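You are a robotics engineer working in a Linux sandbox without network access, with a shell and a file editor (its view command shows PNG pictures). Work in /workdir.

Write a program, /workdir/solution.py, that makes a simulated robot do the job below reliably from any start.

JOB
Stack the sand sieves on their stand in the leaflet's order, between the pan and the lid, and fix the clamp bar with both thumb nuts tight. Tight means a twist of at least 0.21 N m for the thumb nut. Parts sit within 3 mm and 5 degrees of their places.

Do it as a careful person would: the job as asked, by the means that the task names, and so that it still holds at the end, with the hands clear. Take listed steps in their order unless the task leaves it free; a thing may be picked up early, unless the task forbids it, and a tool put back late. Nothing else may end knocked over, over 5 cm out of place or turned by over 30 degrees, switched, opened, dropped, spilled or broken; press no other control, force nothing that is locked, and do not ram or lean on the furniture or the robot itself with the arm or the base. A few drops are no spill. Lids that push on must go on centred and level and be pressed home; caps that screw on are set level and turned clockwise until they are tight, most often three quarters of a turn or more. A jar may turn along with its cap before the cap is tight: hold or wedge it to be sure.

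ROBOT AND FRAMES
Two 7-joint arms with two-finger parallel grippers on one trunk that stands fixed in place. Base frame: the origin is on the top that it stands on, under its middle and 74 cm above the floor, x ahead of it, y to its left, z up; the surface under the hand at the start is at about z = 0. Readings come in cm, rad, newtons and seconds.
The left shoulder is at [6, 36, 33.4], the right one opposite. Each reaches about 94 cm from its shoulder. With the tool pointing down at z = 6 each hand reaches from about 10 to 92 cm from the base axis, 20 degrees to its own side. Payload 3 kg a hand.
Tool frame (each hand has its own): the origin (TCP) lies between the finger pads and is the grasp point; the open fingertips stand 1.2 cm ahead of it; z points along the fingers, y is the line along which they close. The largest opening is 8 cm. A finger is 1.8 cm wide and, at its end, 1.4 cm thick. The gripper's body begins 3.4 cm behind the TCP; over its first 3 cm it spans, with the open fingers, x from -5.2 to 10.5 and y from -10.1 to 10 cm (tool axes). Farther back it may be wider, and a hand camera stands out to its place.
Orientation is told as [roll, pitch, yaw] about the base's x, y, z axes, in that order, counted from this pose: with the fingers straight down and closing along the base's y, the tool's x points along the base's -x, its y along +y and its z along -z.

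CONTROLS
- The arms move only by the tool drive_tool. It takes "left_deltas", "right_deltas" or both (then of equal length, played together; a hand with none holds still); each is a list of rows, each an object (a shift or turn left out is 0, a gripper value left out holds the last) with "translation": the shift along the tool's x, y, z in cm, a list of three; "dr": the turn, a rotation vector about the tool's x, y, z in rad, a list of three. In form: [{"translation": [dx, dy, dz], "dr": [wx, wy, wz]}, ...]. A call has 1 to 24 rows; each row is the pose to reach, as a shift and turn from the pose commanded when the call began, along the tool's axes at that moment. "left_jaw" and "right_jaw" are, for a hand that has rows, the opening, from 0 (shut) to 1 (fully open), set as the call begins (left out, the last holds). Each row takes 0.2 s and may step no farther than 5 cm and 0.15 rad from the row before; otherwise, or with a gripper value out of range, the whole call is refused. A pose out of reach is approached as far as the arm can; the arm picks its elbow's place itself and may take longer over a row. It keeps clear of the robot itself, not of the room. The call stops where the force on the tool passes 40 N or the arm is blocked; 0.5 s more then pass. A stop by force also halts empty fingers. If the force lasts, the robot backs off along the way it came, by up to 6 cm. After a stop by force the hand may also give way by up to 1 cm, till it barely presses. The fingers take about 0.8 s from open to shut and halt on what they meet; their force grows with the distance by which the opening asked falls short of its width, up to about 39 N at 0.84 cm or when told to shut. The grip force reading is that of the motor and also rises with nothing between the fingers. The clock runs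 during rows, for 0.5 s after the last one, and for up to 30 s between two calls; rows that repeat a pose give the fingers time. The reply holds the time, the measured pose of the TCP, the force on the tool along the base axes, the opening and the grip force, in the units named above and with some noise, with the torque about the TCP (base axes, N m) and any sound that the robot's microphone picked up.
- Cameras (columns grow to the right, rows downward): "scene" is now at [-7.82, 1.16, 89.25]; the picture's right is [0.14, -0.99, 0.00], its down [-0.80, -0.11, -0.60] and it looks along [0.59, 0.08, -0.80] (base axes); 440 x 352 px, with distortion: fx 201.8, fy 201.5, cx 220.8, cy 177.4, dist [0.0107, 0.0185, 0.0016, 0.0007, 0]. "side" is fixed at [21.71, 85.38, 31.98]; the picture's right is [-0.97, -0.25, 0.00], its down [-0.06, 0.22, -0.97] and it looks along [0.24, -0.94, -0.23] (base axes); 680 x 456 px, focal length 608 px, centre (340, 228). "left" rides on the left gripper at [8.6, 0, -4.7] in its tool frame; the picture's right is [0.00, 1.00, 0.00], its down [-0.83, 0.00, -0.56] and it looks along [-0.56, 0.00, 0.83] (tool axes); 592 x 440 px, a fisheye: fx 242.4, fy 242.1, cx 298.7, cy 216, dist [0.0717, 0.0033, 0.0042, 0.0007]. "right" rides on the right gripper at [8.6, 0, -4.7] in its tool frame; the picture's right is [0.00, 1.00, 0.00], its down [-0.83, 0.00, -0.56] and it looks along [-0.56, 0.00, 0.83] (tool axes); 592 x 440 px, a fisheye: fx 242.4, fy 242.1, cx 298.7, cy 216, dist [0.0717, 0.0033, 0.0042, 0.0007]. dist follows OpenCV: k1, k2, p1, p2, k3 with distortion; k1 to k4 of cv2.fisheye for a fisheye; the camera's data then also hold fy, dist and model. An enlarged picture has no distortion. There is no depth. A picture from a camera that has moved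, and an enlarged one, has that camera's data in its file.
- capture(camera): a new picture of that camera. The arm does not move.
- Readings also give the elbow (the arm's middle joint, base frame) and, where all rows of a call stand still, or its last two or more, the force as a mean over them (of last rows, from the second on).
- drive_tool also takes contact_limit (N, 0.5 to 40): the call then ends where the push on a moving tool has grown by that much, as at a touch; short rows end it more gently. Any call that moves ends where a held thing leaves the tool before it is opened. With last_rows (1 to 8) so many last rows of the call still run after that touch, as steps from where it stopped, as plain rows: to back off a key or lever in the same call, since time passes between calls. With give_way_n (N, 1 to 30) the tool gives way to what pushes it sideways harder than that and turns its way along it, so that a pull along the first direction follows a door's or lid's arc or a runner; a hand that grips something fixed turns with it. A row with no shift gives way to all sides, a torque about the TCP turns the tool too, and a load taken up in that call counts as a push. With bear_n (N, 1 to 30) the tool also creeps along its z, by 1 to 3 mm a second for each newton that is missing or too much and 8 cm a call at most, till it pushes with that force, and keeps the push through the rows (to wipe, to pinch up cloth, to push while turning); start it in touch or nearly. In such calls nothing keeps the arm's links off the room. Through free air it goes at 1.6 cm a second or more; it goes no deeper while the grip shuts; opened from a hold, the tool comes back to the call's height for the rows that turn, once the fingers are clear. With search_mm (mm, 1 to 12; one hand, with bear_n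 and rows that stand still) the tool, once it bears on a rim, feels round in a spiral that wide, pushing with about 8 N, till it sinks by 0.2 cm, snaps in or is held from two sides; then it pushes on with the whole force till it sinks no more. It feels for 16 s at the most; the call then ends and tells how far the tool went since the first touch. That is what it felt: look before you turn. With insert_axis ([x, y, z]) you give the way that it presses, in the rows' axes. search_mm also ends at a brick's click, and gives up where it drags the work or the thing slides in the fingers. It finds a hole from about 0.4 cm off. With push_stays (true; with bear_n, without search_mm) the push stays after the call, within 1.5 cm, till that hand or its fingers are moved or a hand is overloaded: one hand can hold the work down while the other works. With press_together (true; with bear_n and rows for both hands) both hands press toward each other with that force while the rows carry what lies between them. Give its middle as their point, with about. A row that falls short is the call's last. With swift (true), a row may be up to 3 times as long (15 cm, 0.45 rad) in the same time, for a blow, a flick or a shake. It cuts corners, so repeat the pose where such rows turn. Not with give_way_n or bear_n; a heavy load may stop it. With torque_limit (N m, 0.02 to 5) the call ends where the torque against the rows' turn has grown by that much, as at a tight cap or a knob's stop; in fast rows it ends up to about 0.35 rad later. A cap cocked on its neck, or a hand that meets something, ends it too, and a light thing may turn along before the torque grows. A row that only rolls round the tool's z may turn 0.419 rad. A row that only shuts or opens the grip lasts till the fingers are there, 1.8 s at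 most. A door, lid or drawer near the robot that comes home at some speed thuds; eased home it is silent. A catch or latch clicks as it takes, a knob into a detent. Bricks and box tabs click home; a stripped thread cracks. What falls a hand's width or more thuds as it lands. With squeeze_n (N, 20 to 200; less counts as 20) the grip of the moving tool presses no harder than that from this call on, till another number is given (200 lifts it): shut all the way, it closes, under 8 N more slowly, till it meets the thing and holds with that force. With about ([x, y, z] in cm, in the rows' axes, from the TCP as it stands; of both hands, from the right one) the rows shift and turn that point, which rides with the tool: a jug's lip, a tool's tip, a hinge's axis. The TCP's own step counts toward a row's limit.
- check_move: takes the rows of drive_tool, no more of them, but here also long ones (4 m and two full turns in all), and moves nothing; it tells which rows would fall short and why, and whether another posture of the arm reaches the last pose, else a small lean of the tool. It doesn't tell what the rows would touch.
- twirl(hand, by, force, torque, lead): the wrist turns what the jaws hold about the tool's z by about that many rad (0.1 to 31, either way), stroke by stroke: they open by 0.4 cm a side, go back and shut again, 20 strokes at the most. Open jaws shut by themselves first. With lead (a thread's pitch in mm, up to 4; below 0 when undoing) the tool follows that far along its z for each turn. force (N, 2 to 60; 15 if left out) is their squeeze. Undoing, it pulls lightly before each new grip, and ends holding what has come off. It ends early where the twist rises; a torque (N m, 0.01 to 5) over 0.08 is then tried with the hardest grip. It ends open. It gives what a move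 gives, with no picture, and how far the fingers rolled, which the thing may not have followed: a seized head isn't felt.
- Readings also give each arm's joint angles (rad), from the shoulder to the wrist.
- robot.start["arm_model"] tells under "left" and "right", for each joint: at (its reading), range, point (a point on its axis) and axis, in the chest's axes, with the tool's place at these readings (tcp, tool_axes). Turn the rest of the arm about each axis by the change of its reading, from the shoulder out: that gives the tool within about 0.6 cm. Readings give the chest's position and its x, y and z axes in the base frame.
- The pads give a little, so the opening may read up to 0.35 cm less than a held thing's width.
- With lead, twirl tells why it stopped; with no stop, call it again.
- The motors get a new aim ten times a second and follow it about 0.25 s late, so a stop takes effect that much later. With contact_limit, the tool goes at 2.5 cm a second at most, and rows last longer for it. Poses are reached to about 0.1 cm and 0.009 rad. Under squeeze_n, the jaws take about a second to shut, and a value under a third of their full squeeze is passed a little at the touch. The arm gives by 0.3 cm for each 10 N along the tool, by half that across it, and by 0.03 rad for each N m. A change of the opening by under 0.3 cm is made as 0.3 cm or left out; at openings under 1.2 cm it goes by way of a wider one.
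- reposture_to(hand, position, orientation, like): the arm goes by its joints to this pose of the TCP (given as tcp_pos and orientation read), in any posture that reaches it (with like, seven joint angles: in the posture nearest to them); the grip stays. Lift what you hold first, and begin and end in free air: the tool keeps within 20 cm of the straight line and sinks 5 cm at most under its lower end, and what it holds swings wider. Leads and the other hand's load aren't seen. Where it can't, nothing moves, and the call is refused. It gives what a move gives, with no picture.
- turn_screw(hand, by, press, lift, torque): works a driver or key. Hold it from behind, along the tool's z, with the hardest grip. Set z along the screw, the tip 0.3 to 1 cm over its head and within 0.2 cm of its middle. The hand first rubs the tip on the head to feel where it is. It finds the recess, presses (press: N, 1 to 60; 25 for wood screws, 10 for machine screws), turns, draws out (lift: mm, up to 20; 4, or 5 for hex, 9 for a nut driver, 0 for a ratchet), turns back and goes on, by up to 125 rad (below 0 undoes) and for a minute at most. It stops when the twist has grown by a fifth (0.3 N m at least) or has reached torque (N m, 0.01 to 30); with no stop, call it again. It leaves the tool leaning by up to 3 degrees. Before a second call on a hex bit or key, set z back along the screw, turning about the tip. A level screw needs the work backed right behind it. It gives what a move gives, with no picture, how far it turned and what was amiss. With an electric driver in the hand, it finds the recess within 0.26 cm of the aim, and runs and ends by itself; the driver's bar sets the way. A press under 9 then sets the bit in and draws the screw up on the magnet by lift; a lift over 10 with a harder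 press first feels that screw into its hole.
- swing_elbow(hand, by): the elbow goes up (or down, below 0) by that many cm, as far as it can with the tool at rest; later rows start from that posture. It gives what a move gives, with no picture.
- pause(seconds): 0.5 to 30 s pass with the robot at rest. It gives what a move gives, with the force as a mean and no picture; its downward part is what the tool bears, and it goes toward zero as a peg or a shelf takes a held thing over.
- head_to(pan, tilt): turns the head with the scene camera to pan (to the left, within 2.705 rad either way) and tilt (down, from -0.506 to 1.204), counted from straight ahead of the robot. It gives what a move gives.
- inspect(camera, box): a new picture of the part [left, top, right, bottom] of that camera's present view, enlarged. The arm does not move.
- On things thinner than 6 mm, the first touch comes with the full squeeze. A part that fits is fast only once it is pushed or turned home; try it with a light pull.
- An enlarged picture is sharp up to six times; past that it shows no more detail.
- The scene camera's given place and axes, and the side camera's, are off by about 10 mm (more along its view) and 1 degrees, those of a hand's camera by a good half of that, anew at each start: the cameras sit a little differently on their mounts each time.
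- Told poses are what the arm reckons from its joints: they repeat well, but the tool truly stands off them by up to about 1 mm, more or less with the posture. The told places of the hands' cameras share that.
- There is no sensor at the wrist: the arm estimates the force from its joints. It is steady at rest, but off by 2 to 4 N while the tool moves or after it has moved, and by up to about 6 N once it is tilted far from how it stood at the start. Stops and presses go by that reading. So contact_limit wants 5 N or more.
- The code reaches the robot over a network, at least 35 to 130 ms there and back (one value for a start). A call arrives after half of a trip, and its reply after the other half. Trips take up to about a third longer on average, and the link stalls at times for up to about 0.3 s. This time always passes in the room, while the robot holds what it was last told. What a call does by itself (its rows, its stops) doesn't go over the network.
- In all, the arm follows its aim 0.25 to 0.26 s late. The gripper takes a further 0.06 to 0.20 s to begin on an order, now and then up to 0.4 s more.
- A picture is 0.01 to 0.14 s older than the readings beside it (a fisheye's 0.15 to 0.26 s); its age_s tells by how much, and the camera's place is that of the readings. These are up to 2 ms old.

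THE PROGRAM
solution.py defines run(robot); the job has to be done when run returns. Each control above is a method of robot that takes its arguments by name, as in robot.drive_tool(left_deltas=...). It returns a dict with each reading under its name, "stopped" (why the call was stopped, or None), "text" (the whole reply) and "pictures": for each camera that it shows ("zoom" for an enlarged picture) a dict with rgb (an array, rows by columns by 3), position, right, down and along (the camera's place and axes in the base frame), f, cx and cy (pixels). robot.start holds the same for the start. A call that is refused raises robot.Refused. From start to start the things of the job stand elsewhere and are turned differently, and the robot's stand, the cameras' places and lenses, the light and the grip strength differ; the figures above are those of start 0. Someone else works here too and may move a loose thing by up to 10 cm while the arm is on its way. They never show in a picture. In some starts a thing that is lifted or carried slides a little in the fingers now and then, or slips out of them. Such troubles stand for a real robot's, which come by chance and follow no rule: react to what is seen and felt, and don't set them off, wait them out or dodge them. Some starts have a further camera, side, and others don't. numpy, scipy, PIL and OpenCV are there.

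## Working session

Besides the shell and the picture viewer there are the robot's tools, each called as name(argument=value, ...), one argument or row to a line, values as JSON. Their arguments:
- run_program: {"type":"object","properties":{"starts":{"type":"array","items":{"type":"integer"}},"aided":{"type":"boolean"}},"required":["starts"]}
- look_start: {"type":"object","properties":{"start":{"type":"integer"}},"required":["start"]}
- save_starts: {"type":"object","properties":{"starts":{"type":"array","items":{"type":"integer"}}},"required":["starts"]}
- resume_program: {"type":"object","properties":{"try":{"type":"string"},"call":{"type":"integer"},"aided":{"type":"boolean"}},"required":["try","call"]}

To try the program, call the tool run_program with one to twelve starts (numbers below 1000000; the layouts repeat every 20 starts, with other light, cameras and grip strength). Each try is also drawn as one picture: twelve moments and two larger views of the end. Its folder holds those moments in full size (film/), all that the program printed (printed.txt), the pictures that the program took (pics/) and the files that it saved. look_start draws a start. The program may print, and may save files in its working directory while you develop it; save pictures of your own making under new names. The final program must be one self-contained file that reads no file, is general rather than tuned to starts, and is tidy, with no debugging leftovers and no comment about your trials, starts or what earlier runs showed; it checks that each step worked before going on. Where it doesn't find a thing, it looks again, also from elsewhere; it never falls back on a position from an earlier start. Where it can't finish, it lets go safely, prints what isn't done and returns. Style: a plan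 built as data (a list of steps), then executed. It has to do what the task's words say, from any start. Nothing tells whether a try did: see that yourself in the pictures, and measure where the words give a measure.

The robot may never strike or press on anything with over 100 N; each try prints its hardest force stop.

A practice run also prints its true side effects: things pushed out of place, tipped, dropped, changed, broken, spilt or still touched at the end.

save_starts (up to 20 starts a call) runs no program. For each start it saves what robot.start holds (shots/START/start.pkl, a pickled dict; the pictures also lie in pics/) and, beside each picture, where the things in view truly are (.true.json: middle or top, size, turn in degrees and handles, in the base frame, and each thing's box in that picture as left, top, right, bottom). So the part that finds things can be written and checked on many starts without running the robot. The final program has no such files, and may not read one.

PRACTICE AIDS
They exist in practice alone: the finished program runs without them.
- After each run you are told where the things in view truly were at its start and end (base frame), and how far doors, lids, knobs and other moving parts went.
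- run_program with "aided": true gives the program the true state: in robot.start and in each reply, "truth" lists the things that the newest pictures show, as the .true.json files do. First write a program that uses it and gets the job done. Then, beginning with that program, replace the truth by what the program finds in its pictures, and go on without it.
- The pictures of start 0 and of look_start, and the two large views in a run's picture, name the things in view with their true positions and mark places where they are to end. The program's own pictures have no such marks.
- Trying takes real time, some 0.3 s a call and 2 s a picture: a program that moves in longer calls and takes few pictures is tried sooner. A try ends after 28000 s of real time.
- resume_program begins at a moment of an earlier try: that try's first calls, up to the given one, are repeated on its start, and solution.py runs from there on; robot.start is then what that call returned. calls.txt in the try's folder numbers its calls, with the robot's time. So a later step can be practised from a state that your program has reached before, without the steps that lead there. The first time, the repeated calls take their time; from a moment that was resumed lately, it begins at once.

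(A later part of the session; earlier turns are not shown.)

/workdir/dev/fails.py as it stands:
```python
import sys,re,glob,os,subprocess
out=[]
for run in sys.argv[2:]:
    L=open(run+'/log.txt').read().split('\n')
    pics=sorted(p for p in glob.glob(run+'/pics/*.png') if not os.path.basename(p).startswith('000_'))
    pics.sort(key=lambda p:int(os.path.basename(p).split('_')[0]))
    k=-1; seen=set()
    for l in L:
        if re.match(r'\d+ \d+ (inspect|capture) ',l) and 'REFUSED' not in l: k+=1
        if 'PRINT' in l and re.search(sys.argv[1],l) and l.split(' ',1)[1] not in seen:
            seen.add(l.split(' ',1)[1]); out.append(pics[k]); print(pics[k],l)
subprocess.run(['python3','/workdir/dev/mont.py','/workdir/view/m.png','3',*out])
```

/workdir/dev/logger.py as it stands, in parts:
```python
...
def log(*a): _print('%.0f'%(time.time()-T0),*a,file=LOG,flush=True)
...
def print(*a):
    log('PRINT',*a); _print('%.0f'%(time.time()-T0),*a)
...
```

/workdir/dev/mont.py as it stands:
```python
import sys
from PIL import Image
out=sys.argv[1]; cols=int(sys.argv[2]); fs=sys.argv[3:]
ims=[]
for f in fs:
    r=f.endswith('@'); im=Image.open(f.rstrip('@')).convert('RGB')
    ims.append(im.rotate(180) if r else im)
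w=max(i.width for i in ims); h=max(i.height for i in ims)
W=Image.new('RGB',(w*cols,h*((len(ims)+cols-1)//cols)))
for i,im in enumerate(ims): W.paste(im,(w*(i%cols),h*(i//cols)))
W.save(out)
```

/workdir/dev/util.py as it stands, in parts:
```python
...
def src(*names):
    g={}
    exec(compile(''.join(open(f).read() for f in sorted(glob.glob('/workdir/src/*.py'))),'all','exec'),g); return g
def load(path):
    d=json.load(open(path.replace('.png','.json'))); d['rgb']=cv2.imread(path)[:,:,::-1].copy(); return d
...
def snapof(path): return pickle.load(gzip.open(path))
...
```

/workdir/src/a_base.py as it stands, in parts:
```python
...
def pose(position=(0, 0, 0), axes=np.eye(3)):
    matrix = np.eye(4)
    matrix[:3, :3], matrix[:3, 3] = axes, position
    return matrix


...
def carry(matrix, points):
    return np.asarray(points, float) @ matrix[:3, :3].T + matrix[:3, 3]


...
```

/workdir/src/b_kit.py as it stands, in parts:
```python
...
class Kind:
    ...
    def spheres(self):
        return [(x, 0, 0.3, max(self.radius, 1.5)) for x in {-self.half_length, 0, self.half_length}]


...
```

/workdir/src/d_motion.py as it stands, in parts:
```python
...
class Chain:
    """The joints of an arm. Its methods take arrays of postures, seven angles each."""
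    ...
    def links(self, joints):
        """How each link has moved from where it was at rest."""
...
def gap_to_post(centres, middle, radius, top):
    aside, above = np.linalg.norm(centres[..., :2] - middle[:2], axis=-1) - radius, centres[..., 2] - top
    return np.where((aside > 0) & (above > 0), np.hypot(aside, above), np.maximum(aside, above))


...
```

View /workdir/view/m.png

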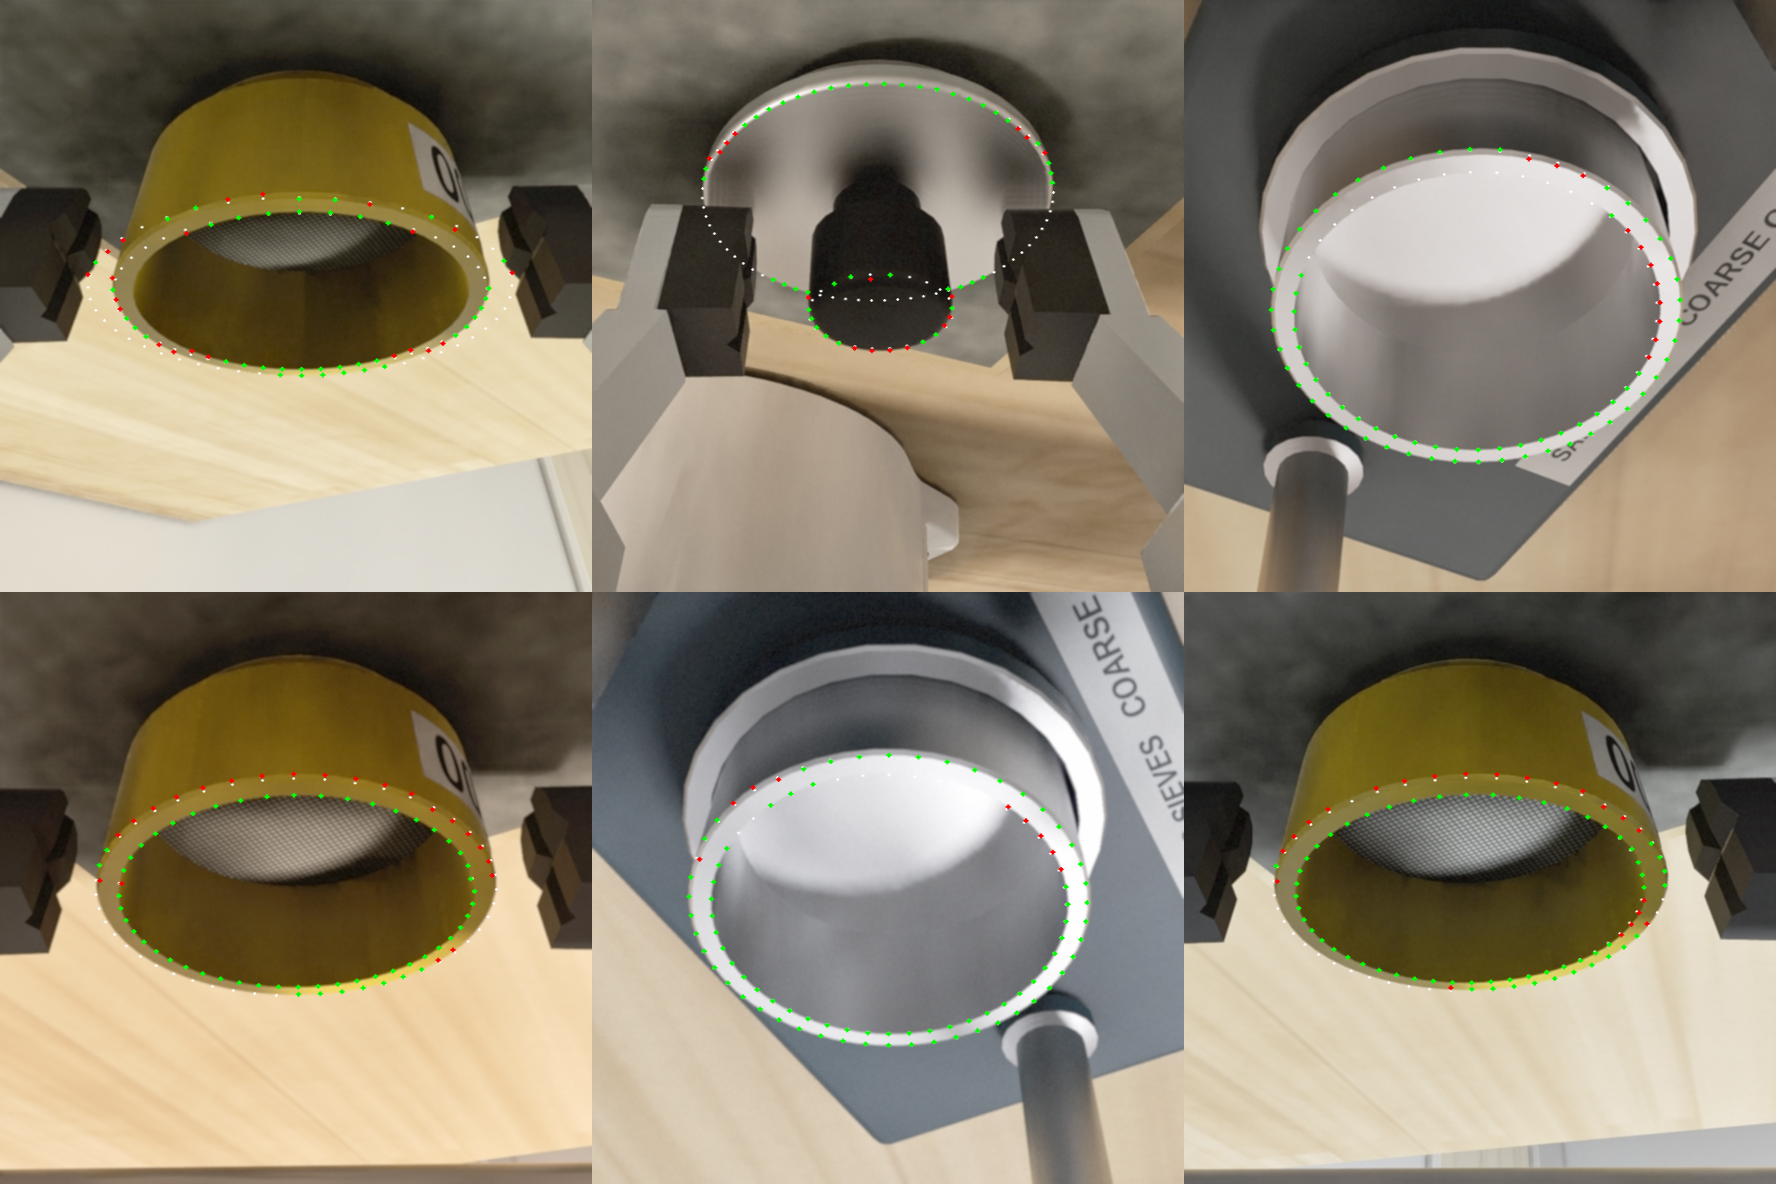

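```bash
cd /workdir/dev; cat > t_body.py <<'EOF'
from util import *
import re
g=src(); globals().update(g)
st=pickle.load(open('/workdir/shots/1/start.pkl','rb'))
chest=pose(st['chest position'],np.array(st['chest axes']).T)
ch={s:Chain(st['arm_model'][s],chest) for s in('left','right')}
print(ch['right'].low,ch['right'].high, ch['right'].shoulder)
rows=[]
for f in sorted(glob.glob('/workdir/runs/*/log.txt')):
    for l in open(f):
        m=re.search(r" q\[([^\]]*)\]",l)
        if not m: continue
        side='left' if 'left' in l.split('->')[0] else 'right'
        q=np.array(m.group(1).split(),float); c=ch[side]
        C,R=c.spheres(q)
        gp=gap_to_post(C,c.shoulder,10,30)-R; gp[:6]=99; gp[8:10]=99
        rows.append((gp.min(),gp.argmin(),C[gp.argmin()]-c.shoulder*[1,1,0],'near the robot' in l,f[14:-8],side,q,re.search(r" p(\[[^\]]*\]) o(\[[^\]]*\])",l).groups()))
rows.sort(key=lambda r:r[0])
seen=set()
for r in rows:
    key=(r[4],r[1],round(r[0]*2),r[3])
    if (r[0]<1.5 or r[3]) and key not in seen: seen.add(key); print('%.1f'%r[0],*r[1:])
EOF
python3 t_body.py | cut -c1-200
```

```text
[-2.86 -1.73 -2.86  0.1  -2.86 -0.58 -3.65] [2.86 1.73 2.86 3.04 2.86 3.12 2.08] [  6.01 -36.    33.4 ]
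-0.0 15 [11.87 -5.18 12.77] False 031_start13 right [ 0.47  0.12 -0.71  2.94 -2.57 -0.14 -0.1 ] ('[22.74, -35.73, 6.33]', '[0.0, -0.002, 2.442]')
0.2 15 [11.76 -6.   12.91] False 031_start4 left [-0.31  0.21  1.02  2.9   2.21 -0.23 -0.23] ('[24.81, 27.78, 6.4]', '[0.0, -0.002, 1.292]')
0.3 15 [12.2  -5.23  9.93] False 031_start13 right [-0.36  0.21  0.03  2.94 -2.44  0.01 -0.33] ('[22.78, -35.77, 3.46]', '[0.0, 0.0, 2.443]')
0.4 11 [12.08  5.71 12.75] False 031_start13 right [-0.45  0.11  0.74  2.95  2.53 -0.13  0.2 ] ('[22.75, -35.82, 6.32]', '[0.004, 0.002, -2.447]')
0.5 15 [11.98 -6.31  9.79] False 031_start4 left [ 0.65  0.24  0.11  2.88  2.2  -0.04 -0.15] ('[24.86, 27.77, 3.14]', '[0.0, -0.002, 1.292]')
0.6 11 [13.57  0.39 12.81] False 031_start1 right [-0.59  0.21  1.11  2.93  2.12 -0.22 -0.57] ('[25.91, -31.91, 6.34]', '[0.003, 0.001, -1.052]')
0.6 15 [  9.09 -10.18  12.83] False 031_start1 right [ 0.11  0.15 -0.92  2.93 -2.35 -0.17 -0.19] ('[22.18, -44.97, 6.33]', '[0.0, 0.002, 1.745]')
0.6 15 [  9.09 -10.18  12.83] True 031_start1 right [ 0.11  0.15 -0.92  2.93 -2.35 -0.17 -0.19] ('[22.19, -44.98, 6.33]', '[0.0, 0.002, 1.745]')
0.7 15 [12.75 -5.07 12.88] False 031_start7 left [-0.4   0.18  0.85  2.87  2.39 -0.2  -0.2 ] ('[25.67, 32.31, 6.31]', '[0.0, 0.004, 1.766]')
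0.8 11 [13.13  4.12  9.96] False 029_start2 right [ 0.26  0.23  0.1   2.89  2.32 -0.04  0.14] ('[25.44, -35.27, 3.39]', '[0.002, 0.0, -2.096]')
0.8 15 [12.49 -5.95 12.89] False 031_start13 left [-0.52  0.18  1.02  2.92  2.24 -0.2   0.14] ('[25.22, 32.2, 6.36]', '[-0.002, 0.002, 1.892]')
0.9 11 [13.85  0.37 12.82] False 031_start1 right [-0.59  0.22  1.1   2.92  2.12 -0.23 -0.58] ('[25.92, -32.01, 6.3]', '[-0.002, 0.002, -1.049]')
1.1 15 [12.76 -5.98  9.72] False 031_start7 left [ 0.4   0.24  0.11  2.88  2.29 -0.03  0.12] ('[25.64, 32.36, 3.17]', '[0.0, 0.002, 1.909]')
1.2 15 [  9.36 -10.71  12.86] False 031_start1 right [ 0.1   0.15 -0.92  2.92 -2.35 -0.17 -0.2 ] ('[22.25, -45.27, 6.31]', '[0.0, 0.002, 1.745]')
1.3 11 [14.17  1.86 12.83] False 029_start2 left [ 0.67  0.23 -1.04  2.88 -2.17 -0.24  0.23] ('[27.11, 37.84, 6.28]', '[0.0, 0.004, -1.59]')
1.3 10 [16.79  0.27 27.39] False 031_start13 right [-0.45  0.11  0.73  2.94  2.56 -0.14  0.5 ] ('[22.67, -35.8, 6.34]', '[0.002, -0.002, -2.791]')
1.4 15 [12.98 -6.12 12.8 ] False 031_start7 left [-0.47  0.19  0.94  2.89  2.3  -0.2   0.06] ('[25.63, 32.41, 6.31]', '[0.002, 0.002, 1.909]')
1.4 16 [  6.67 -11.89  11.73] False 031_start1 left [-0.09  0.18  1.08  2.94  2.19 -0.19 -1.23] ('[21.34, 24.31, 6.37]', '[0.002, -0.002, -0.004]')
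2.7 15 [ 10.78 -11.44  13.44] True 031_start1 right [ 0.27  0.2  -1.05  2.87 -2.34 -0.24 -0.17] ('[23.91, -46.15, 6.96]', '[-0.002, 0.004, 1.749]')
3.0 15 [ 10.99 -11.64  13.45] True 031_start1 right [ 0.25  0.2  -1.03  2.86 -2.35 -0.24 -0.15] ('[23.89, -46.23, 7.01]', '[-0.002, -0.002, 1.749]')
3.3 15 [ 11.43 -11.68  13.64] True 031_start1 right [ 0.29  0.21 -1.06  2.85 -2.34 -0.26 -0.15] ('[24.42, -46.43, 7.16]', '[-0.004, 0.0, 1.745]')
```

```bash
cd /workdir; ls runs/031_start1/film | head -30; grep -n "near the robot" runs/031_start1/log.txt | cut -c1-20; awk '$2>=440 && $2<=499' runs/031_start1/log.txt | grep -E "drive_tool|reposture" | cut -c1-270 | head -20; python3 dev/fails.py 'stopped at' runs/031_start1
```

```text
00_0s.png
01_23s.png
02_51s.png
03_89s.png
04_122s.png
05_153s.png
06_190s.png
07_237s.png
08_299s.png
09_416s.png
10_520s.png
11_642s.png
465:714 409 drive_to
466:714 PRINT Troubl
491:744 434 drive_to
492:744 PRINT Troubl
512:772 454 drive_to
513:772 PRINT Troubl
532:801 473 drive_to
533:801 PRINT Troubl
552:829 492 drive_to
553:829 PRINT Troubl
750 440 reposture_to {'hand': 'right', 'position': [21.66, -7.22, 30.0], 'orientation': [0.0, 0.0, -0.54], 'like': [1.21, -0.68, -0.13, 2.78, -0.1, 1.04, 1.69]} -> t572.6 p[21.59, -7.17, 30.08] o[-0.002, -0.004, -0.541] q[ 1.15 -0.67 -0.08  2.78 -0.06  1.04  1.67] F[1.8
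757 445 reposture_to {'hand': 'right', 'position': [37.0, -28.0, 28.0], 'orientation': [0.0, 0.0, 0.0], 'like': [0.35, -0.68, -0.1, 2.84, -0.07, 0.98, 0.31]} -> t576.9 p[37.04, -28.02, 27.99] o[0.0, -0.001, -0.002] q[ 0.34 -0.68 -0.09  2.84 -0.07  0.98  0.31] F[-0.3, 1.
770 452 reposture_to {'hand': 'right', 'position': [44.94, -42.04, 16.88], 'orientation': [-0.41, -0.02, 0.77], 'like': [0.35, -0.21, -0.61, 2.82, -1.2, 0.33, 0.09]} -> t584.1 p[44.96, -42.11, 16.84] o[-0.41, -0.016, 0.775] q[ 0.3  -0.2  -0.55  2.82 -1.2   0.32  0.09] F
771 453 reposture_to {'hand': 'right', 'position': [25.57, -47.13, 7.7], 'orientation': [0.0, 0.0, 1.75], 'like': [0.37, 0.25, -1.13, 2.81, -2.34, -0.32, -0.13]} -> t586.4 p[25.51, -47.12, 7.68] o[-0.004, 0.0, 1.747] q[ 0.38  0.25 -1.15  2.82 -2.3  -0.32 -0.17] F[1.7, 1
772 454 drive_tool {'right_deltas': ([-2.44, 2.94, 1.4], [0.0, 0.0, 0.0], 2)} -> t587.7 p[24.42, -46.43, 7.16] o[-0.004, 0.0, 1.745] q[ 0.29  0.21 -1.06  2.85 -2.34 -0.26 -0.15] F[1.1, 1.0, 1.8] T[-0.08, 0.26, -0.05] w3.85 g0.0 ['stops so far: 3', "stopped in row 2 (rig
775 457 drive_tool {'right_deltas': ([0.89, -1.01, -0.54], [-0.004, -0.0, -0.0], 1)} -> t591.6 p[25.57, -47.17, 7.74] o[-0.004, 0.0, 1.745] q[ 0.34  0.24 -1.1   2.81 -2.36 -0.31 -0.1 ] F[-0.2, 0.5, 0.5] T[-0.1, 0.13, -0.01] w3.85 g0.1 ['stops so far: 3']
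777 458 reposture_to {'hand': 'right', 'position': [45.49, -26.36, 17.92], 'orientation': [-0.35, -0.28, 0.54], 'like': [0.78, -0.22, -0.62, 2.79, -1.23, 0.36, 0.8]} -> t593.9 p[45.51, -26.39, 17.91] o[-0.346, -0.285, 0.534] q[ 0.75 -0.21 -0.59  2.79 -1.22  0.36  0.79] 
778 459 reposture_to {'hand': 'right', 'position': [21.67, -7.21, 30.0], 'orientation': [0.0, 0.0, -0.54], 'like': [1.21, -0.68, -0.14, 2.78, -0.1, 1.04, 1.69]} -> t596.4 p[21.61, -7.25, 29.99] o[0.002, -0.002, -0.54] q[ 1.19 -0.68 -0.11  2.78 -0.08  1.03  1.68] F[0.8, 
785 464 reposture_to {'hand': 'right', 'position': [37.0, -28.0, 28.0], 'orientation': [0.0, 0.0, 0.0], 'like': [0.38, -0.68, -0.13, 2.83, -0.1, 0.98, 0.33]} -> t600.6 p[37.05, -28.03, 28.0] o[0.0, 0.002, 0.002] q[ 0.36 -0.68 -0.12  2.83 -0.09  0.98  0.32] F[-0.1, 1.6, 
798 471 reposture_to {'hand': 'right', 'position': [44.94, -42.11, 16.86], 'orientation': [-0.41, -0.02, 0.77], 'like': [0.36, -0.21, -0.62, 2.82, -1.21, 0.33, 0.1]} -> t607.9 p[44.95, -42.13, 16.86] o[-0.41, -0.016, 0.777] q[ 0.33 -0.21 -0.58  2.82 -1.2   0.33  0.09] F
800 472 reposture_to {'hand': 'right', 'position': [25.54, -47.17, 7.7], 'orientation': [0.0, 0.0, 1.75], 'like': [0.37, 0.25, -1.12, 2.81, -2.34, -0.32, -0.13]} -> t610.2 p[25.48, -47.15, 7.71] o[-0.002, -0.004, 1.75] q[ 0.36  0.25 -1.12  2.81 -2.33 -0.32 -0.14] F[1.8,
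801 473 drive_tool {'right_deltas': ([-2.43, 2.92, 1.4], [0.0, 0.0, 0.0], 2)} -> t611.6 p[23.89, -46.23, 7.01] o[-0.002, -0.002, 1.749] q[ 0.25  0.2  -1.03  2.86 -2.35 -0.24 -0.15] F[0.9, 1.5, -0.3] T[-0.13, 0.23, 0.02] w3.85 g0.1 ['stops so far: 4', "stopped in row 2 (
804 476 drive_tool {'right_deltas': ([1.22, -1.46, -0.69], [-0.002, 0.002, 0.004], 1)} -> t615.5 p[25.55, -47.11, 7.72] o[-0.002, -0.002, 1.749] q[ 0.33  0.24 -1.08  2.8  -2.38 -0.31 -0.08] F[0.0, 1.5, 0.4] T[-0.18, 0.16, -0.07] w3.85 g0.0 ['stops so far: 4']
805 477 reposture_to {'hand': 'right', 'position': [45.62, -26.25, 18.1], 'orientation': [-0.35, -0.29, 0.54], 'like': [0.77, -0.22, -0.61, 2.79, -1.24, 0.36, 0.81]} -> t617.9 p[45.59, -26.3, 18.12] o[-0.352, -0.292, 0.536] q[ 0.74 -0.22 -0.58  2.79 -1.23  0.36  0.81] F
807 478 reposture_to {'hand': 'right', 'position': [21.66, -7.21, 30.0], 'orientation': [0.0, 0.0, -0.54], 'like': [1.21, -0.68, -0.13, 2.78, -0.1, 1.04, 1.69]} -> t620.2 p[21.57, -7.2, 30.01] o[-0.002, 0.0, -0.541] q[ 1.18 -0.68 -0.1   2.78 -0.07  1.04  1.68] F[0.9, 1.
814 483 reposture_to {'hand': 'right', 'position': [37.0, -28.0, 28.0], 'orientation': [0.0, 0.0, 0.0], 'like': [0.35, -0.68, -0.1, 2.84, -0.07, 0.98, 0.31]} -> t624.5 p[36.96, -28.03, 28.01] o[0.0, 0.004, 0.002] q[ 0.33 -0.68 -0.09  2.83 -0.06  0.99  0.3 ] F[0.4, 2.1, 
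826 490 reposture_to {'hand': 'right', 'position': [44.94, -42.18, 16.88], 'orientation': [-0.41, -0.01, 0.77], 'like': [0.35, -0.21, -0.61, 2.82, -1.2, 0.34, 0.09]} -> t631.7 p[44.99, -42.19, 16.89] o[-0.407, -0.019, 0.769] q[ 0.3  -0.2  -0.56  2.82 -1.19  0.32  0.08] 
828 491 reposture_to {'hand': 'right', 'position': [25.57, -47.13, 7.7], 'orientation': [0.0, 0.0, 1.75], 'like': [0.37, 0.25, -1.13, 2.81, -2.34, -0.32, -0.13]} -> t634.0 p[25.54, -47.17, 7.72] o[-0.002, 0.002, 1.751] q[ 0.39  0.26 -1.16  2.82 -2.31 -0.32 -0.17] F[1.9,
829 492 drive_tool {'right_deltas': ([-2.43, 2.93, 1.4], [0.0, 0.0, 0.0], 2)} -> t635.4 p[23.91, -46.15, 6.96] o[-0.002, 0.004, 1.749] q[ 0.27  0.2  -1.05  2.87 -2.34 -0.24 -0.17] F[-0.8, 1.6, 1.0] T[-0.13, 0.13, -0.15] w3.85 g0.1 ['stops so far: 5', "stopped in row 2 (
830 493 drive_tool {'right_deltas': ([1.26, -1.46, -0.73], [-0.002, -0.004, 0.004], 1)} -> t636.2 p[25.55, -47.1, 7.67] o[0.0, 0.002, 1.749] q[ 0.35  0.24 -1.1   2.81 -2.36 -0.31 -0.1 ] F[-0.3, 2.0, 0.2] T[-0.28, 0.11, -0.02] w3.85 g0.1 ['stops so far: 5']
runs/031_start1/pics/453_zoom.png 714 PRINT Trouble in 'put on the lid': the right hand stopped at [ 24.4 -46.5   7.2]: stopped in row 2 (right hand): the arm was blocked (arm near the robot's body); the commanded pose is now the measured one
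runs/031_start1/pics/479_zoom.png 744 PRINT Trouble in 'put on the lid': the right hand stopped at [ 22.2 -45.    6.3]: stopped in row 1 (right hand): the arm was blocked (arm near the robot's body); the commanded pose is now the measured one
runs/031_start1/pics/500_zoom.png 772 PRINT Trouble in 'put on the lid': the right hand stopped at [ 24.4 -46.4   7.2]: stopped in row 2 (right hand): the arm was blocked (arm near the robot's body); the commanded pose is now the measured one
runs/031_start1/pics/519_zoom.png 801 PRINT Trouble in 'put on the lid': the right hand stopped at [ 23.9 -46.2   7. ]: stopped in row 2 (right hand): the arm was blocked (arm near the robot's body); the commanded pose is now the measured one
```

View /workdir/runs/031_start1/film.png

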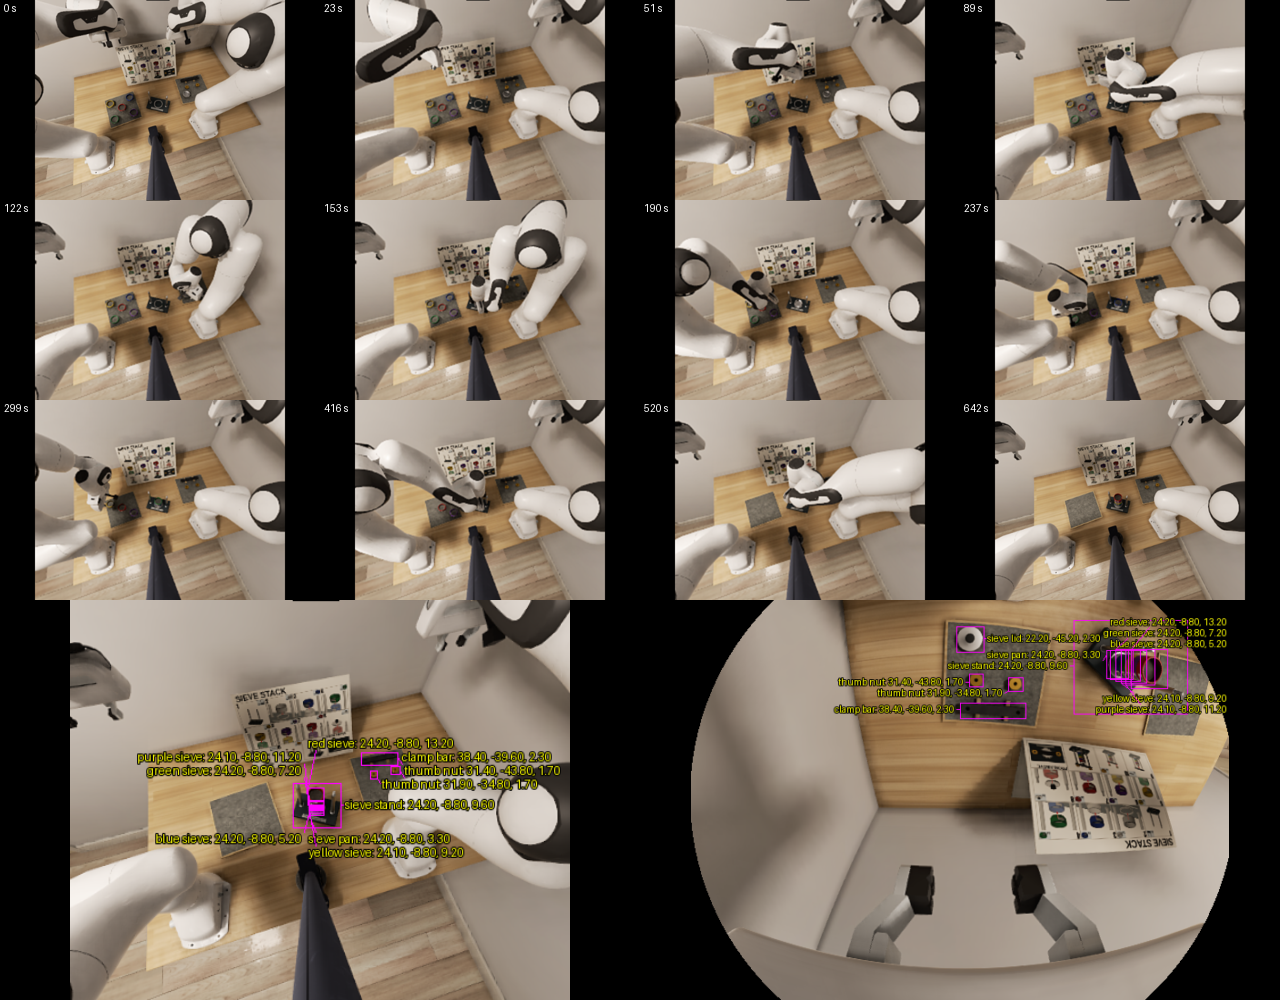

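```bash
cd /workdir/dev; cat > t_body.py <<'EOF'
from util import *
import re
g=src(); globals().update(g)
st=pickle.load(open('/workdir/shots/1/start.pkl','rb'))
chest=pose(st['chest position'],np.array(st['chest axes']).T)
ch={s:Chain(st['arm_model'][s],chest) for s in('left','right')}
rows=[]
for f in sorted(glob.glob('/workdir/runs/*/log.txt')):
    for l in open(f):
        m=re.search(r" q\[([^\]]*)\]",l)
        if not m: continue
        side='left' if 'left' in l.split('->')[0] else 'right'
        q=np.array(m.group(1).split(),float); c=ch[side]
        if q[3]<2.7: continue
        L=c.links(q)
        C,R=c.spheres(q)
        inv=np.linalg.inv(L[0])
        P=carry(inv,C)-c.shoulder   # in link1 frame at rest
        ax=c.axes[1]; t=P@ax
        d=np.linalg.norm(P-np.clip(t,-7,7)[:,None]*ax,axis=1)-R-6
        d[:6]=99
        k=d.argmin()
        rows.append((d[k],k,t[k],np.round(d[[6,7,8,9,10]],1),'near the robot' in l,f[14:-8],side,q))
rows.sort(key=lambda r:r[0])
seen=set()
for r in rows:
    key=(r[5],r[1],round(r[0]*2),r[4])
    if (r[0]<6 or r[4]) and key not in seen: seen.add(key); print('%.1f %d %.1f'%r[:3],*r[3:])
EOF
python3 t_body.py | cut -c1-200 | head -50
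```

```text
1.0 8 16.9 [ 3.7  4.7  1.  13.4  5. ] False 031_start4 right [-0.98  0.2   1.17  2.96  2.07 -0.21  0.55]
1.0 8 15.5 [ 4.1  5.2  1.  14.  10.2] False 031_start9 right [-0.74 -0.37  1.22  2.94  1.51  0.07 -0.13]
1.3 16 8.5 [ 5.6  6.7  7.2 12.5 12.4] False 031_start1 right [ 0.11 -1.59  0.72  2.97  0.72  1.71 -0.94]
1.3 8 16.8 [ 4.4  5.5  1.3 14.4  9.6] False 031_start4 right [-0.73 -0.23  1.31  2.92  1.52 -0.11  0.23]
1.5 8 16.7 [ 4.7  5.8  1.5 14.7  8.1] False 030_start3 right [-0.31 -0.19  1.13  2.93  1.87 -0.04  0.13]
1.6 16 -9.7 [ 6.   7.1 13.3  7.3 12.9] False 031_start7 left [-0.02 -1.57  0.74  2.95  0.76  1.71 -0.95]
1.8 8 17.9 [ 4.6  5.7  1.8 14.4  5.7] False 031_start9 right [-0.82  0.23  1.16  2.93  2.07 -0.24  0.34]
2.0 9 -16.5 [ 5.   6.1 14.9  2.   7.1] False 031_start7 left [-0.29 -0.18  0.99  2.94  2.05 -0.1  -0.57]
2.0 16 10.3 [ 6.1  7.3  7.2 13.5 13.1] False 031_start13 right [ 0.05 -1.55  0.77  2.94  0.78  1.7  -0.97]
2.1 8 18.0 [ 4.7  5.8  2.1 14.5  5.6] False 031_start1 right [-0.59  0.21  1.12  2.93  2.12 -0.22 -0.57]
2.2 9 -11.2 [ 4.9  5.8 14.5  2.2 11.6] False 031_start13 left [ 0.06 -0.15  0.86  2.97  1.45 -0.05 -0.1 ]
2.2 9 -18.0 [ 4.6  5.7 14.2  2.2  5.1] False 031_start1 left [-0.09  0.17  1.08  2.94  2.19 -0.19 -1.23]
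2.4 8 18.3 [ 5.1  6.2  2.4 14.9  5.9] False 031_start1 right [-0.59  0.22  1.1   2.92  2.12 -0.23 -0.58]
2.5 8 18.3 [ 4.9  6.   2.5 14.5  5.3] False 029_start2 right [-0.72  0.19  1.08  2.93  2.19 -0.21  0.25]
2.5 8 18.2 [ 5.1  6.3  2.5 14.9  6. ] False 031_start9 right [-0.76  0.22  1.09  2.92  2.12 -0.23  0.29]
2.5 9 -18.3 [ 5.1  6.2 14.9  2.5  5.9] False 031_start4 left [-0.36  0.21  1.09  2.92  2.13 -0.22 -0.94]
2.5 9 -19.1 [ 5.5  6.8 15.7  2.5  9.1] False 031_start5 left [-0.47 -0.24  1.3   2.88  1.86  0.13 -0.27]
2.6 8 18.8 [ 5.7  7.   2.6 15.9  8.3] False 031_start4 right [-0.89  0.04  1.24  2.88  1.84 -0.23  0.29]
2.8 8 13.2 [ 6.   7.2  2.8 16.1 12.3] False 031_start4 right [-0.35 -0.18  0.84  2.93  1.67  0.26  0.65]
2.8 8 17.7 [ 4.2  5.3  2.8 13.3 13.5] False 031_start9 right [-1.29 -0.43  1.42  2.92  1.01  0.5  -0.83]
2.9 9 -18.2 [ 5.2  6.3 14.8  2.9  5.4] False 031_start1 left [-0.04  0.18  1.01  2.93  2.24 -0.19  0.87]
3.0 8 15.6 [ 3.4  4.3  3.  11.7 13.3] False 029_start2 right [-0.89 -0.34  1.29  2.96  0.88  0.43 -0.45]
3.1 9 -18.5 [ 5.4  6.6 15.1  3.1  5.7] False 031_start13 left [-0.49  0.18  1.01  2.92  2.23 -0.19  0.15]
3.3 6 19.5 [ 3.3  4.2  3.6 11.2 13.5] False 029_start2 right [-0.83 -0.3   1.22  2.97  0.81  0.39 -0.4 ]
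3.3 9 -10.4 [ 6.5  7.6 16.5  3.3 12.7] False 031_start4 right [ 0.61 -0.2  -0.67  2.95 -1.61  0.03  0.1 ]
3.4 9 -15.3 [ 6.5  7.8 16.8  3.4 12.5] False 031_start13 left [-0.04 -0.25  0.95  2.89  1.63  0.13  0.27]
3.4 8 15.4 [ 3.5  4.4  3.4 11.6 13.5] False 029_start2 right [-0.87 -0.32  1.26  2.96  0.84  0.41 -1.12]
3.4 8 17.9 [ 5.1  6.1  3.4 14.2  4.1] False 031_start13 right [-0.55  0.11  0.87  2.96  2.45 -0.13  0.3 ]
3.6 9 -18.4 [ 5.6  6.7 15.   3.6  5.2] False 031_start1 right [ 0.11  0.15 -0.92  2.93 -2.35 -0.17 -0.19]
3.6 9 -18.4 [ 5.6  6.7 15.   3.6  5.2] True 031_start1 right [ 0.11  0.15 -0.92  2.93 -2.35 -0.17 -0.19]
3.8 8 18.4 [ 4.5  5.6  3.8 13.3 14.3] False 031_start4 right [-1.04 -0.34  1.41  2.91  0.89  0.44  0.22]
3.8 9 -19.7 [ 5.2  6.5 14.5  3.8 14.6] False 031_start13 left [-1.06 -0.41  1.49  2.88  0.98  0.49  0.42]
3.8 8 19.3 [ 6.7  8.1  3.8 17.   9.3] False 030_start3 left [ 1.15 -0.28 -1.09  2.86 -1.97 -0.05  1.38]
3.9 10 -21.5 [ 6.   7.4 15.2  5.1  3.9] False 031_start5 left [-1.07  0.36  1.61  2.85  2.26 -0.47 -0.58]
3.9 9 -19.4 [ 6.1  7.4 15.9  3.9  6.4] False 031_start4 left [-0.32  0.21  1.03  2.89  2.21 -0.23 -0.24]
3.9 9 -18.7 [ 5.9  7.  15.3  3.9  5.4] False 031_start1 right [ 0.1   0.15 -0.92  2.92 -2.35 -0.17 -0.2 ]
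4.0 8 19.5 [ 6.4  7.7  4.  16.3  6.9] False 029_start2 left [ 0.67  0.23 -1.04  2.88 -2.17 -0.24  0.23]
4.0 8 13.3 [ 7.3  8.6  4.  17.7 11.5] False 019_start0 left [ 0.89 -0.32 -0.7   2.91 -1.86 -0.04 -0.14]
4.0 8 11.4 [ 7.1  8.3  4.  17.2 13.5] False 018_start0 left [ 0.76 -0.21 -0.7   2.92 -1.6   0.08 -1.45]
4.1 9 -10.5 [ 7.5  8.7 17.8  4.1 10.7] False 030_start3 right [ 0.69 -0.13 -0.5   2.95 -1.95 -0.04 -0.03]
4.1 8 20.6 [ 7.   8.5  4.1 17.4 10. ] False 031_start1 right [-0.61  0.02  1.26  2.83  1.84 -0.1  -0.84]
4.1 10 -22.1 [ 8.2  9.9 16.1  9.6  4.1] False 031_start1 right [ 0.89  0.21 -1.58  2.77 -2.62 -0.43  0.22]
4.1 8 21.2 [ 4.5  5.7  4.1 13.1 14.3] False 031_start5 right [-1.37 -0.16  1.76  2.91  0.69  0.26  0.76]
4.2 10 -21.8 [ 9.  11.  16.1 12.   4.2] False 031_start13 right [ 1.34  0.11 -1.43  2.74 -2.87 -0.41  0.36]
4.3 10 -8.0 [ 5.8  6.9 14.8  4.5  4.3] False 031_start13 right [ 0.52  0.12 -0.78  2.95 -2.53 -0.14 -0.17]
4.3 9 -17.2 [ 7.1  8.5 17.4  4.3 14.1] False 029_start2 left [-0.35 -0.24  1.06  2.85  1.49  0.22 -0.08]
4.3 8 18.3 [ 4.6  5.7  4.3 13.  14.7] False 031_start5 right [-0.95 -0.3   1.37  2.91  0.82  0.41  0.68]
4.4 6 21.3 [ 4.4  5.5  4.7 12.4 14.7] False 031_start5 right [-0.93 -0.27  1.33  2.92  0.75  0.4   0.37]
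4.4 8 21.5 [ 6.4  7.8  4.4 16.2  6.1] False 031_start9 right [-1.    0.3   1.28  2.85  2.16 -0.35  0.18]
4.4 9 -17.7 [ 5.9  7.  14.9  4.4  4.6] False 031_start13 right [ 0.49  0.11 -0.77  2.95 -2.5  -0.13 -0.21]
```

```bash
cd /workdir/dev; cat t_plan.py | head -40; python3 - <<'EOF'
from util import *
d=snapof('/workdir/runs/031_start7/snap_12.pkl.gz')
for n,p,l in d['loose']: print(n,p[:3,3],np.degrees(np.arctan2(p[1,0],p[0,0])))
print(d['room'])
EOF
awk '$2>=346 && $2<=385' ../runs/031_start7/log.txt | cut -c1-230 | grep -v inspect
```

```text
import sys; sys.path.insert(0,'dev')
from util import *
G=src(); globals().update(G)
def truth(s):
    T={}
    for f in glob.glob(f'shots/{s}/pics/*.true.json'):
        for t in json.load(open(f))['things']: T[(t['name'],tuple(t['centre']))]=t
    return list(T.values())
class Fake:
    class Refused(Exception): pass
def make(s):
    r=Fake(); r.start=pickle.load(open(f'shots/{s}/start.pkl','rb')); j=Job(r); T=truth(s); N={t['name']:t for t in T}
    j.worst=99
    def patch(a):
        def swing(q,target=None):
            path=np.linspace(a.joints,q,15); c,rr=a.chain.spheres(path); j.worst=min(j.worst,(c[...,1]-rr).min()-j.room.right+WALL_MARGIN)
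            a.joints=q; a.tool=a.aim=a.chain.tool(q); a.parked=False
        def glide(t,l=0):
            P=a.chain.postures(t); a.joints=P[np.linalg.norm(P-a.joints,axis=1).argmin()]; a.tool=a.aim=t
        a.swing=swing; a.glide=glide
    for a in j.arms: patch(a)
    j.truth=T
    j.true_stand=level(N['sieve stand']['centre'][:2]+[0],np.radians(N['sieve stand']['yaw']))
    j.true_leaflet=level(N['sieve leaflet']['centre'][:2]+[0],np.radians(N['sieve leaflet']['yaw']+90))@pose([-9.65,0,0])
    return j
KINDS={'sieve pan':PAN,'sieve lid':LID,'clamp bar':BAR,'thumb nut':NUT,**{k.name:k for k in SIEVES.values()}}
if __name__=='__main__':
  for s in map(int,sys.argv[1:]):
    t0=time.time(); j=make(s); j.clear_hands(); out=[]
    out.append('leaf'+''.join(str(int(j.visit(j.right,downward((40,y,36),np.pi)@pose(axes=turn([0,-0.6,0]))))) for y in(-6,-22,10)))
    j.room.leaflet=j.true_leaflet; out.append('st%d'%j.visit(j.right,downward((38,-4,33),np.pi)))
    j.room.stand,j.room.floor=j.true_stand,TRAVEL_FLOOR; middle=j.true_stand[:3,3]
    j.stud_sides=(1,-1) if carry(np.linalg.inv(j.true_stand),j.right.chain.shoulder)[0]>0 else (-1,1)
    for arm in j.arms:
        inward=np.arctan2(*(arm.chain.shoulder-middle)[1::-1])
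        out.append('cal'+''.join(str(int(j.visit(arm,downward(middle+turn(UP*inward)@[n,-a*arm.sign,z],inward+np.radians(h)*arm.sign)))) for h,n,a,z in CALIBRATION_VIEWS))
        out.append('look'+''.join(str(int(j.visit(arm,downward((x,y*arm.sign,28),np.radians(h)*arm.sign)))) for x,y,h in LOOKOUTS))
    for t in j.truth:
        K=KINDS.get(t['name'])
        if K: j.loose.append(Part(K,level(t['centre'][:2]+[K.lying_top],np.radians(t['yaw'])),K in SIEVES.values()))
thumb nut [39.13 44.3   2.43] -0.009048807843726322
clamp bar [ 39.77 -20.47   3.08] 103.60774946490754
thumb nut [ 37.37 -23.29   2.74] 0.0010069338261126822
(3.8, array([[ 0.25,  0.97,  0.  , 27.04],
       [-0.97,  0.25,  0.  , 10.2 ],
       [ 0.  , -0.  ,  1.  ,  0.  ],
       [ 0.  ,  0.  ,  0.  ,  1.  ]]), array([[ 1.  ,  0.  ,  0.  , 53.5 ],
       [ 0.  ,  1.  ,  0.  ,  9.75],
       [ 0.  ,  0.  ,  1.  ,  0.  ],
       [ 0.  ,  0.  ,  0.  ,  1.  ]]))
580 347 pause {'seconds': 1.0} ->  []
581 348 pause {'seconds': 1.0} ->  []
582 349 drive_tool {'right_deltas': ([0.07, -0.01, -2.43], [-0.003, 0.003, -0.003], 1)} -> t430.8 p[27.01, 10.05, 24.02] o[0.002, 0.007, 1.326] q[-0.1   0.    1.24  2.32 -0.    0.83 -0.18] F[3.8, 0.0, -0.1] T[0.04, 0.26, -0.27] w3
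584 350 reposture_to {'hand': 'right', 'position': [24.14, 9.46, 30.0], 'orientation': [-0.0, 0.0, 0.25], 'like': [-0.76, 0.34, 2.0, 2.3, -0.36, 1.02, 1.21]} -> t433.4 p[24.17, 9.46, 30.0] o[0.0, -0.002, 0.252] q[-0.73  0.35  1.98
585 351 pause {'seconds': 0.5} ->  []
586 352 capture {'camera': 'right'} ->  
594 355 reposture_to {'hand': 'right', 'position': [32.71, 2.28, 30.19], 'orientation': [-0.2, 0.33, 0.01], 'like': [-0.51, 0.02, 1.43, 2.1, 0.11, 1.39, 0.83]} -> t438.3 p[32.76, 2.31, 30.22] o[-0.196, 0.323, 0.016] q[-0.44  0.01 
595 356 reposture_to {'hand': 'right', 'position': [38.37, -9.35, 31.33], 'orientation': [0.03, 0.25, -0.27], 'like': [-0.2, -0.39, 0.75, 2.39, 0.49, 1.26, 0.56]} -> t440.1 p[38.37, -9.36, 31.36] o[0.037, 0.253, -0.272] q[-0.17 -0
596 357 reposture_to {'hand': 'right', 'position': [37.0, -28.0, 28.0], 'orientation': [0.0, 0.0, 0.0], 'like': [-0.19, -0.74, 0.45, 2.82, 0.35, 1.03, -0.03]} -> t441.6 p[37.0, -28.02, 28.0] o[0.002, 0.001, 0.0] q[-0.18 -0.73  0.4
597 358 pause {'seconds': 0.5} ->  []
599 359 capture {'camera': 'right'} ->  
608 363 pause {'seconds': 1.0} ->  []
609 364 pause {'seconds': 1.0} ->  []
612 365 reposture_to {'hand': 'right', 'position': [38.19, -12.59, 29.61], 'orientation': [-0.3, 0.24, -0.07], 'like': [-0.3, -0.3, 0.91, 2.32, 0.13, 1.38, 0.53]} -> t451.4 p[38.19, -12.52, 29.62] o[-0.305, 0.241, -0.073] q[-0.3  
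613 366 reposture_to {'hand': 'right', 'position': [38.1, -1.48, 30.18], 'orientation': [-0.29, 0.23, 0.19], 'like': [-0.56, 0.13, 1.45, 2.08, -0.19, 1.41, 0.76]} -> t452.9 p[38.12, -1.47, 30.24] o[-0.29, 0.232, 0.187] q[-0.5   0.
615 367 reposture_to {'hand': 'right', 'position': [24.07, 9.48, 30.0], 'orientation': [0.0, 0.0, 0.25], 'like': [-0.76, 0.34, 2.0, 2.3, -0.36, 1.02, 1.21]} -> t454.6 p[24.06, 9.46, 30.05] o[0.0, 0.0, 0.248] q[-0.73  0.36  1.98  2
616 368 pause {'seconds': 0.5} ->  []
617 369 capture {'camera': 'right'} ->  
624 372 reposture_to {'hand': 'right', 'position': [26.55, 9.61, 31.88], 'orientation': [-0.16, 0.14, 0.28], 'like': [-0.32, -0.06, 1.45, 2.08, 0.05, 1.28, 0.81]} -> t459.6 p[26.55, 9.64, 31.88] o[-0.157, 0.14, 0.281] q[-0.34 -0.0
625 373 reposture_to {'hand': 'right', 'position': [32.95, -7.18, 27.7], 'orientation': [-0.19, 0.17, 0.2], 'like': [-0.1, -0.41, 0.9, 2.45, 0.25, 1.21, 0.39]} -> t461.2 p[32.93, -7.21, 27.76] o[-0.185, 0.168, 0.197] q[-0.1  -0.41
626 374 reposture_to {'hand': 'right', 'position': [37.0, -28.0, 28.0], 'orientation': [0.0, 0.0, 0.0], 'like': [-0.19, -0.74, 0.45, 2.82, 0.35, 1.03, -0.03]} -> t462.7 p[36.95, -28.06, 27.99] o[0.004, 0.003, 0.002] q[-0.16 -0.73 
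627 375 pause {'seconds': 0.5} ->  []
629 376 capture {'camera': 'right'} ->  
642 381 reposture_to {'hand': 'right', 'position': [42.5, -20.48, 10.5], 'orientation': [0.0, 0.0, 1.34], 'like': [-0.01, 0.06, 0.39, 2.74, -0.07, 0.35, -0.89]} -> t469.6 p[42.53, -20.44, 10.48] o[-0.002, -0.002, 1.34] q[-0.04  0.
643 382 drive_tool {'right_deltas': ([0, 0, 0], [0], 1), 'right_jaw': 0.52} -> t470.5 p[42.51, -20.48, 10.48] o[-0.002, 0.0, 1.342] q[-0.04  0.06  0.43  2.74 -0.08  0.35 -0.89] F[3.5, -1.0, 0.8] T[0.36, 0.35, -0.25] w4.14 g0.1 []
643 383 pause {'seconds': 0.5} ->  []
645 385 check_move {'right_deltas': ([-0.02, -0.11, 7.59], [-0.02, 0.013, -0.01], 3)} ->  ['every row is in reach']
```

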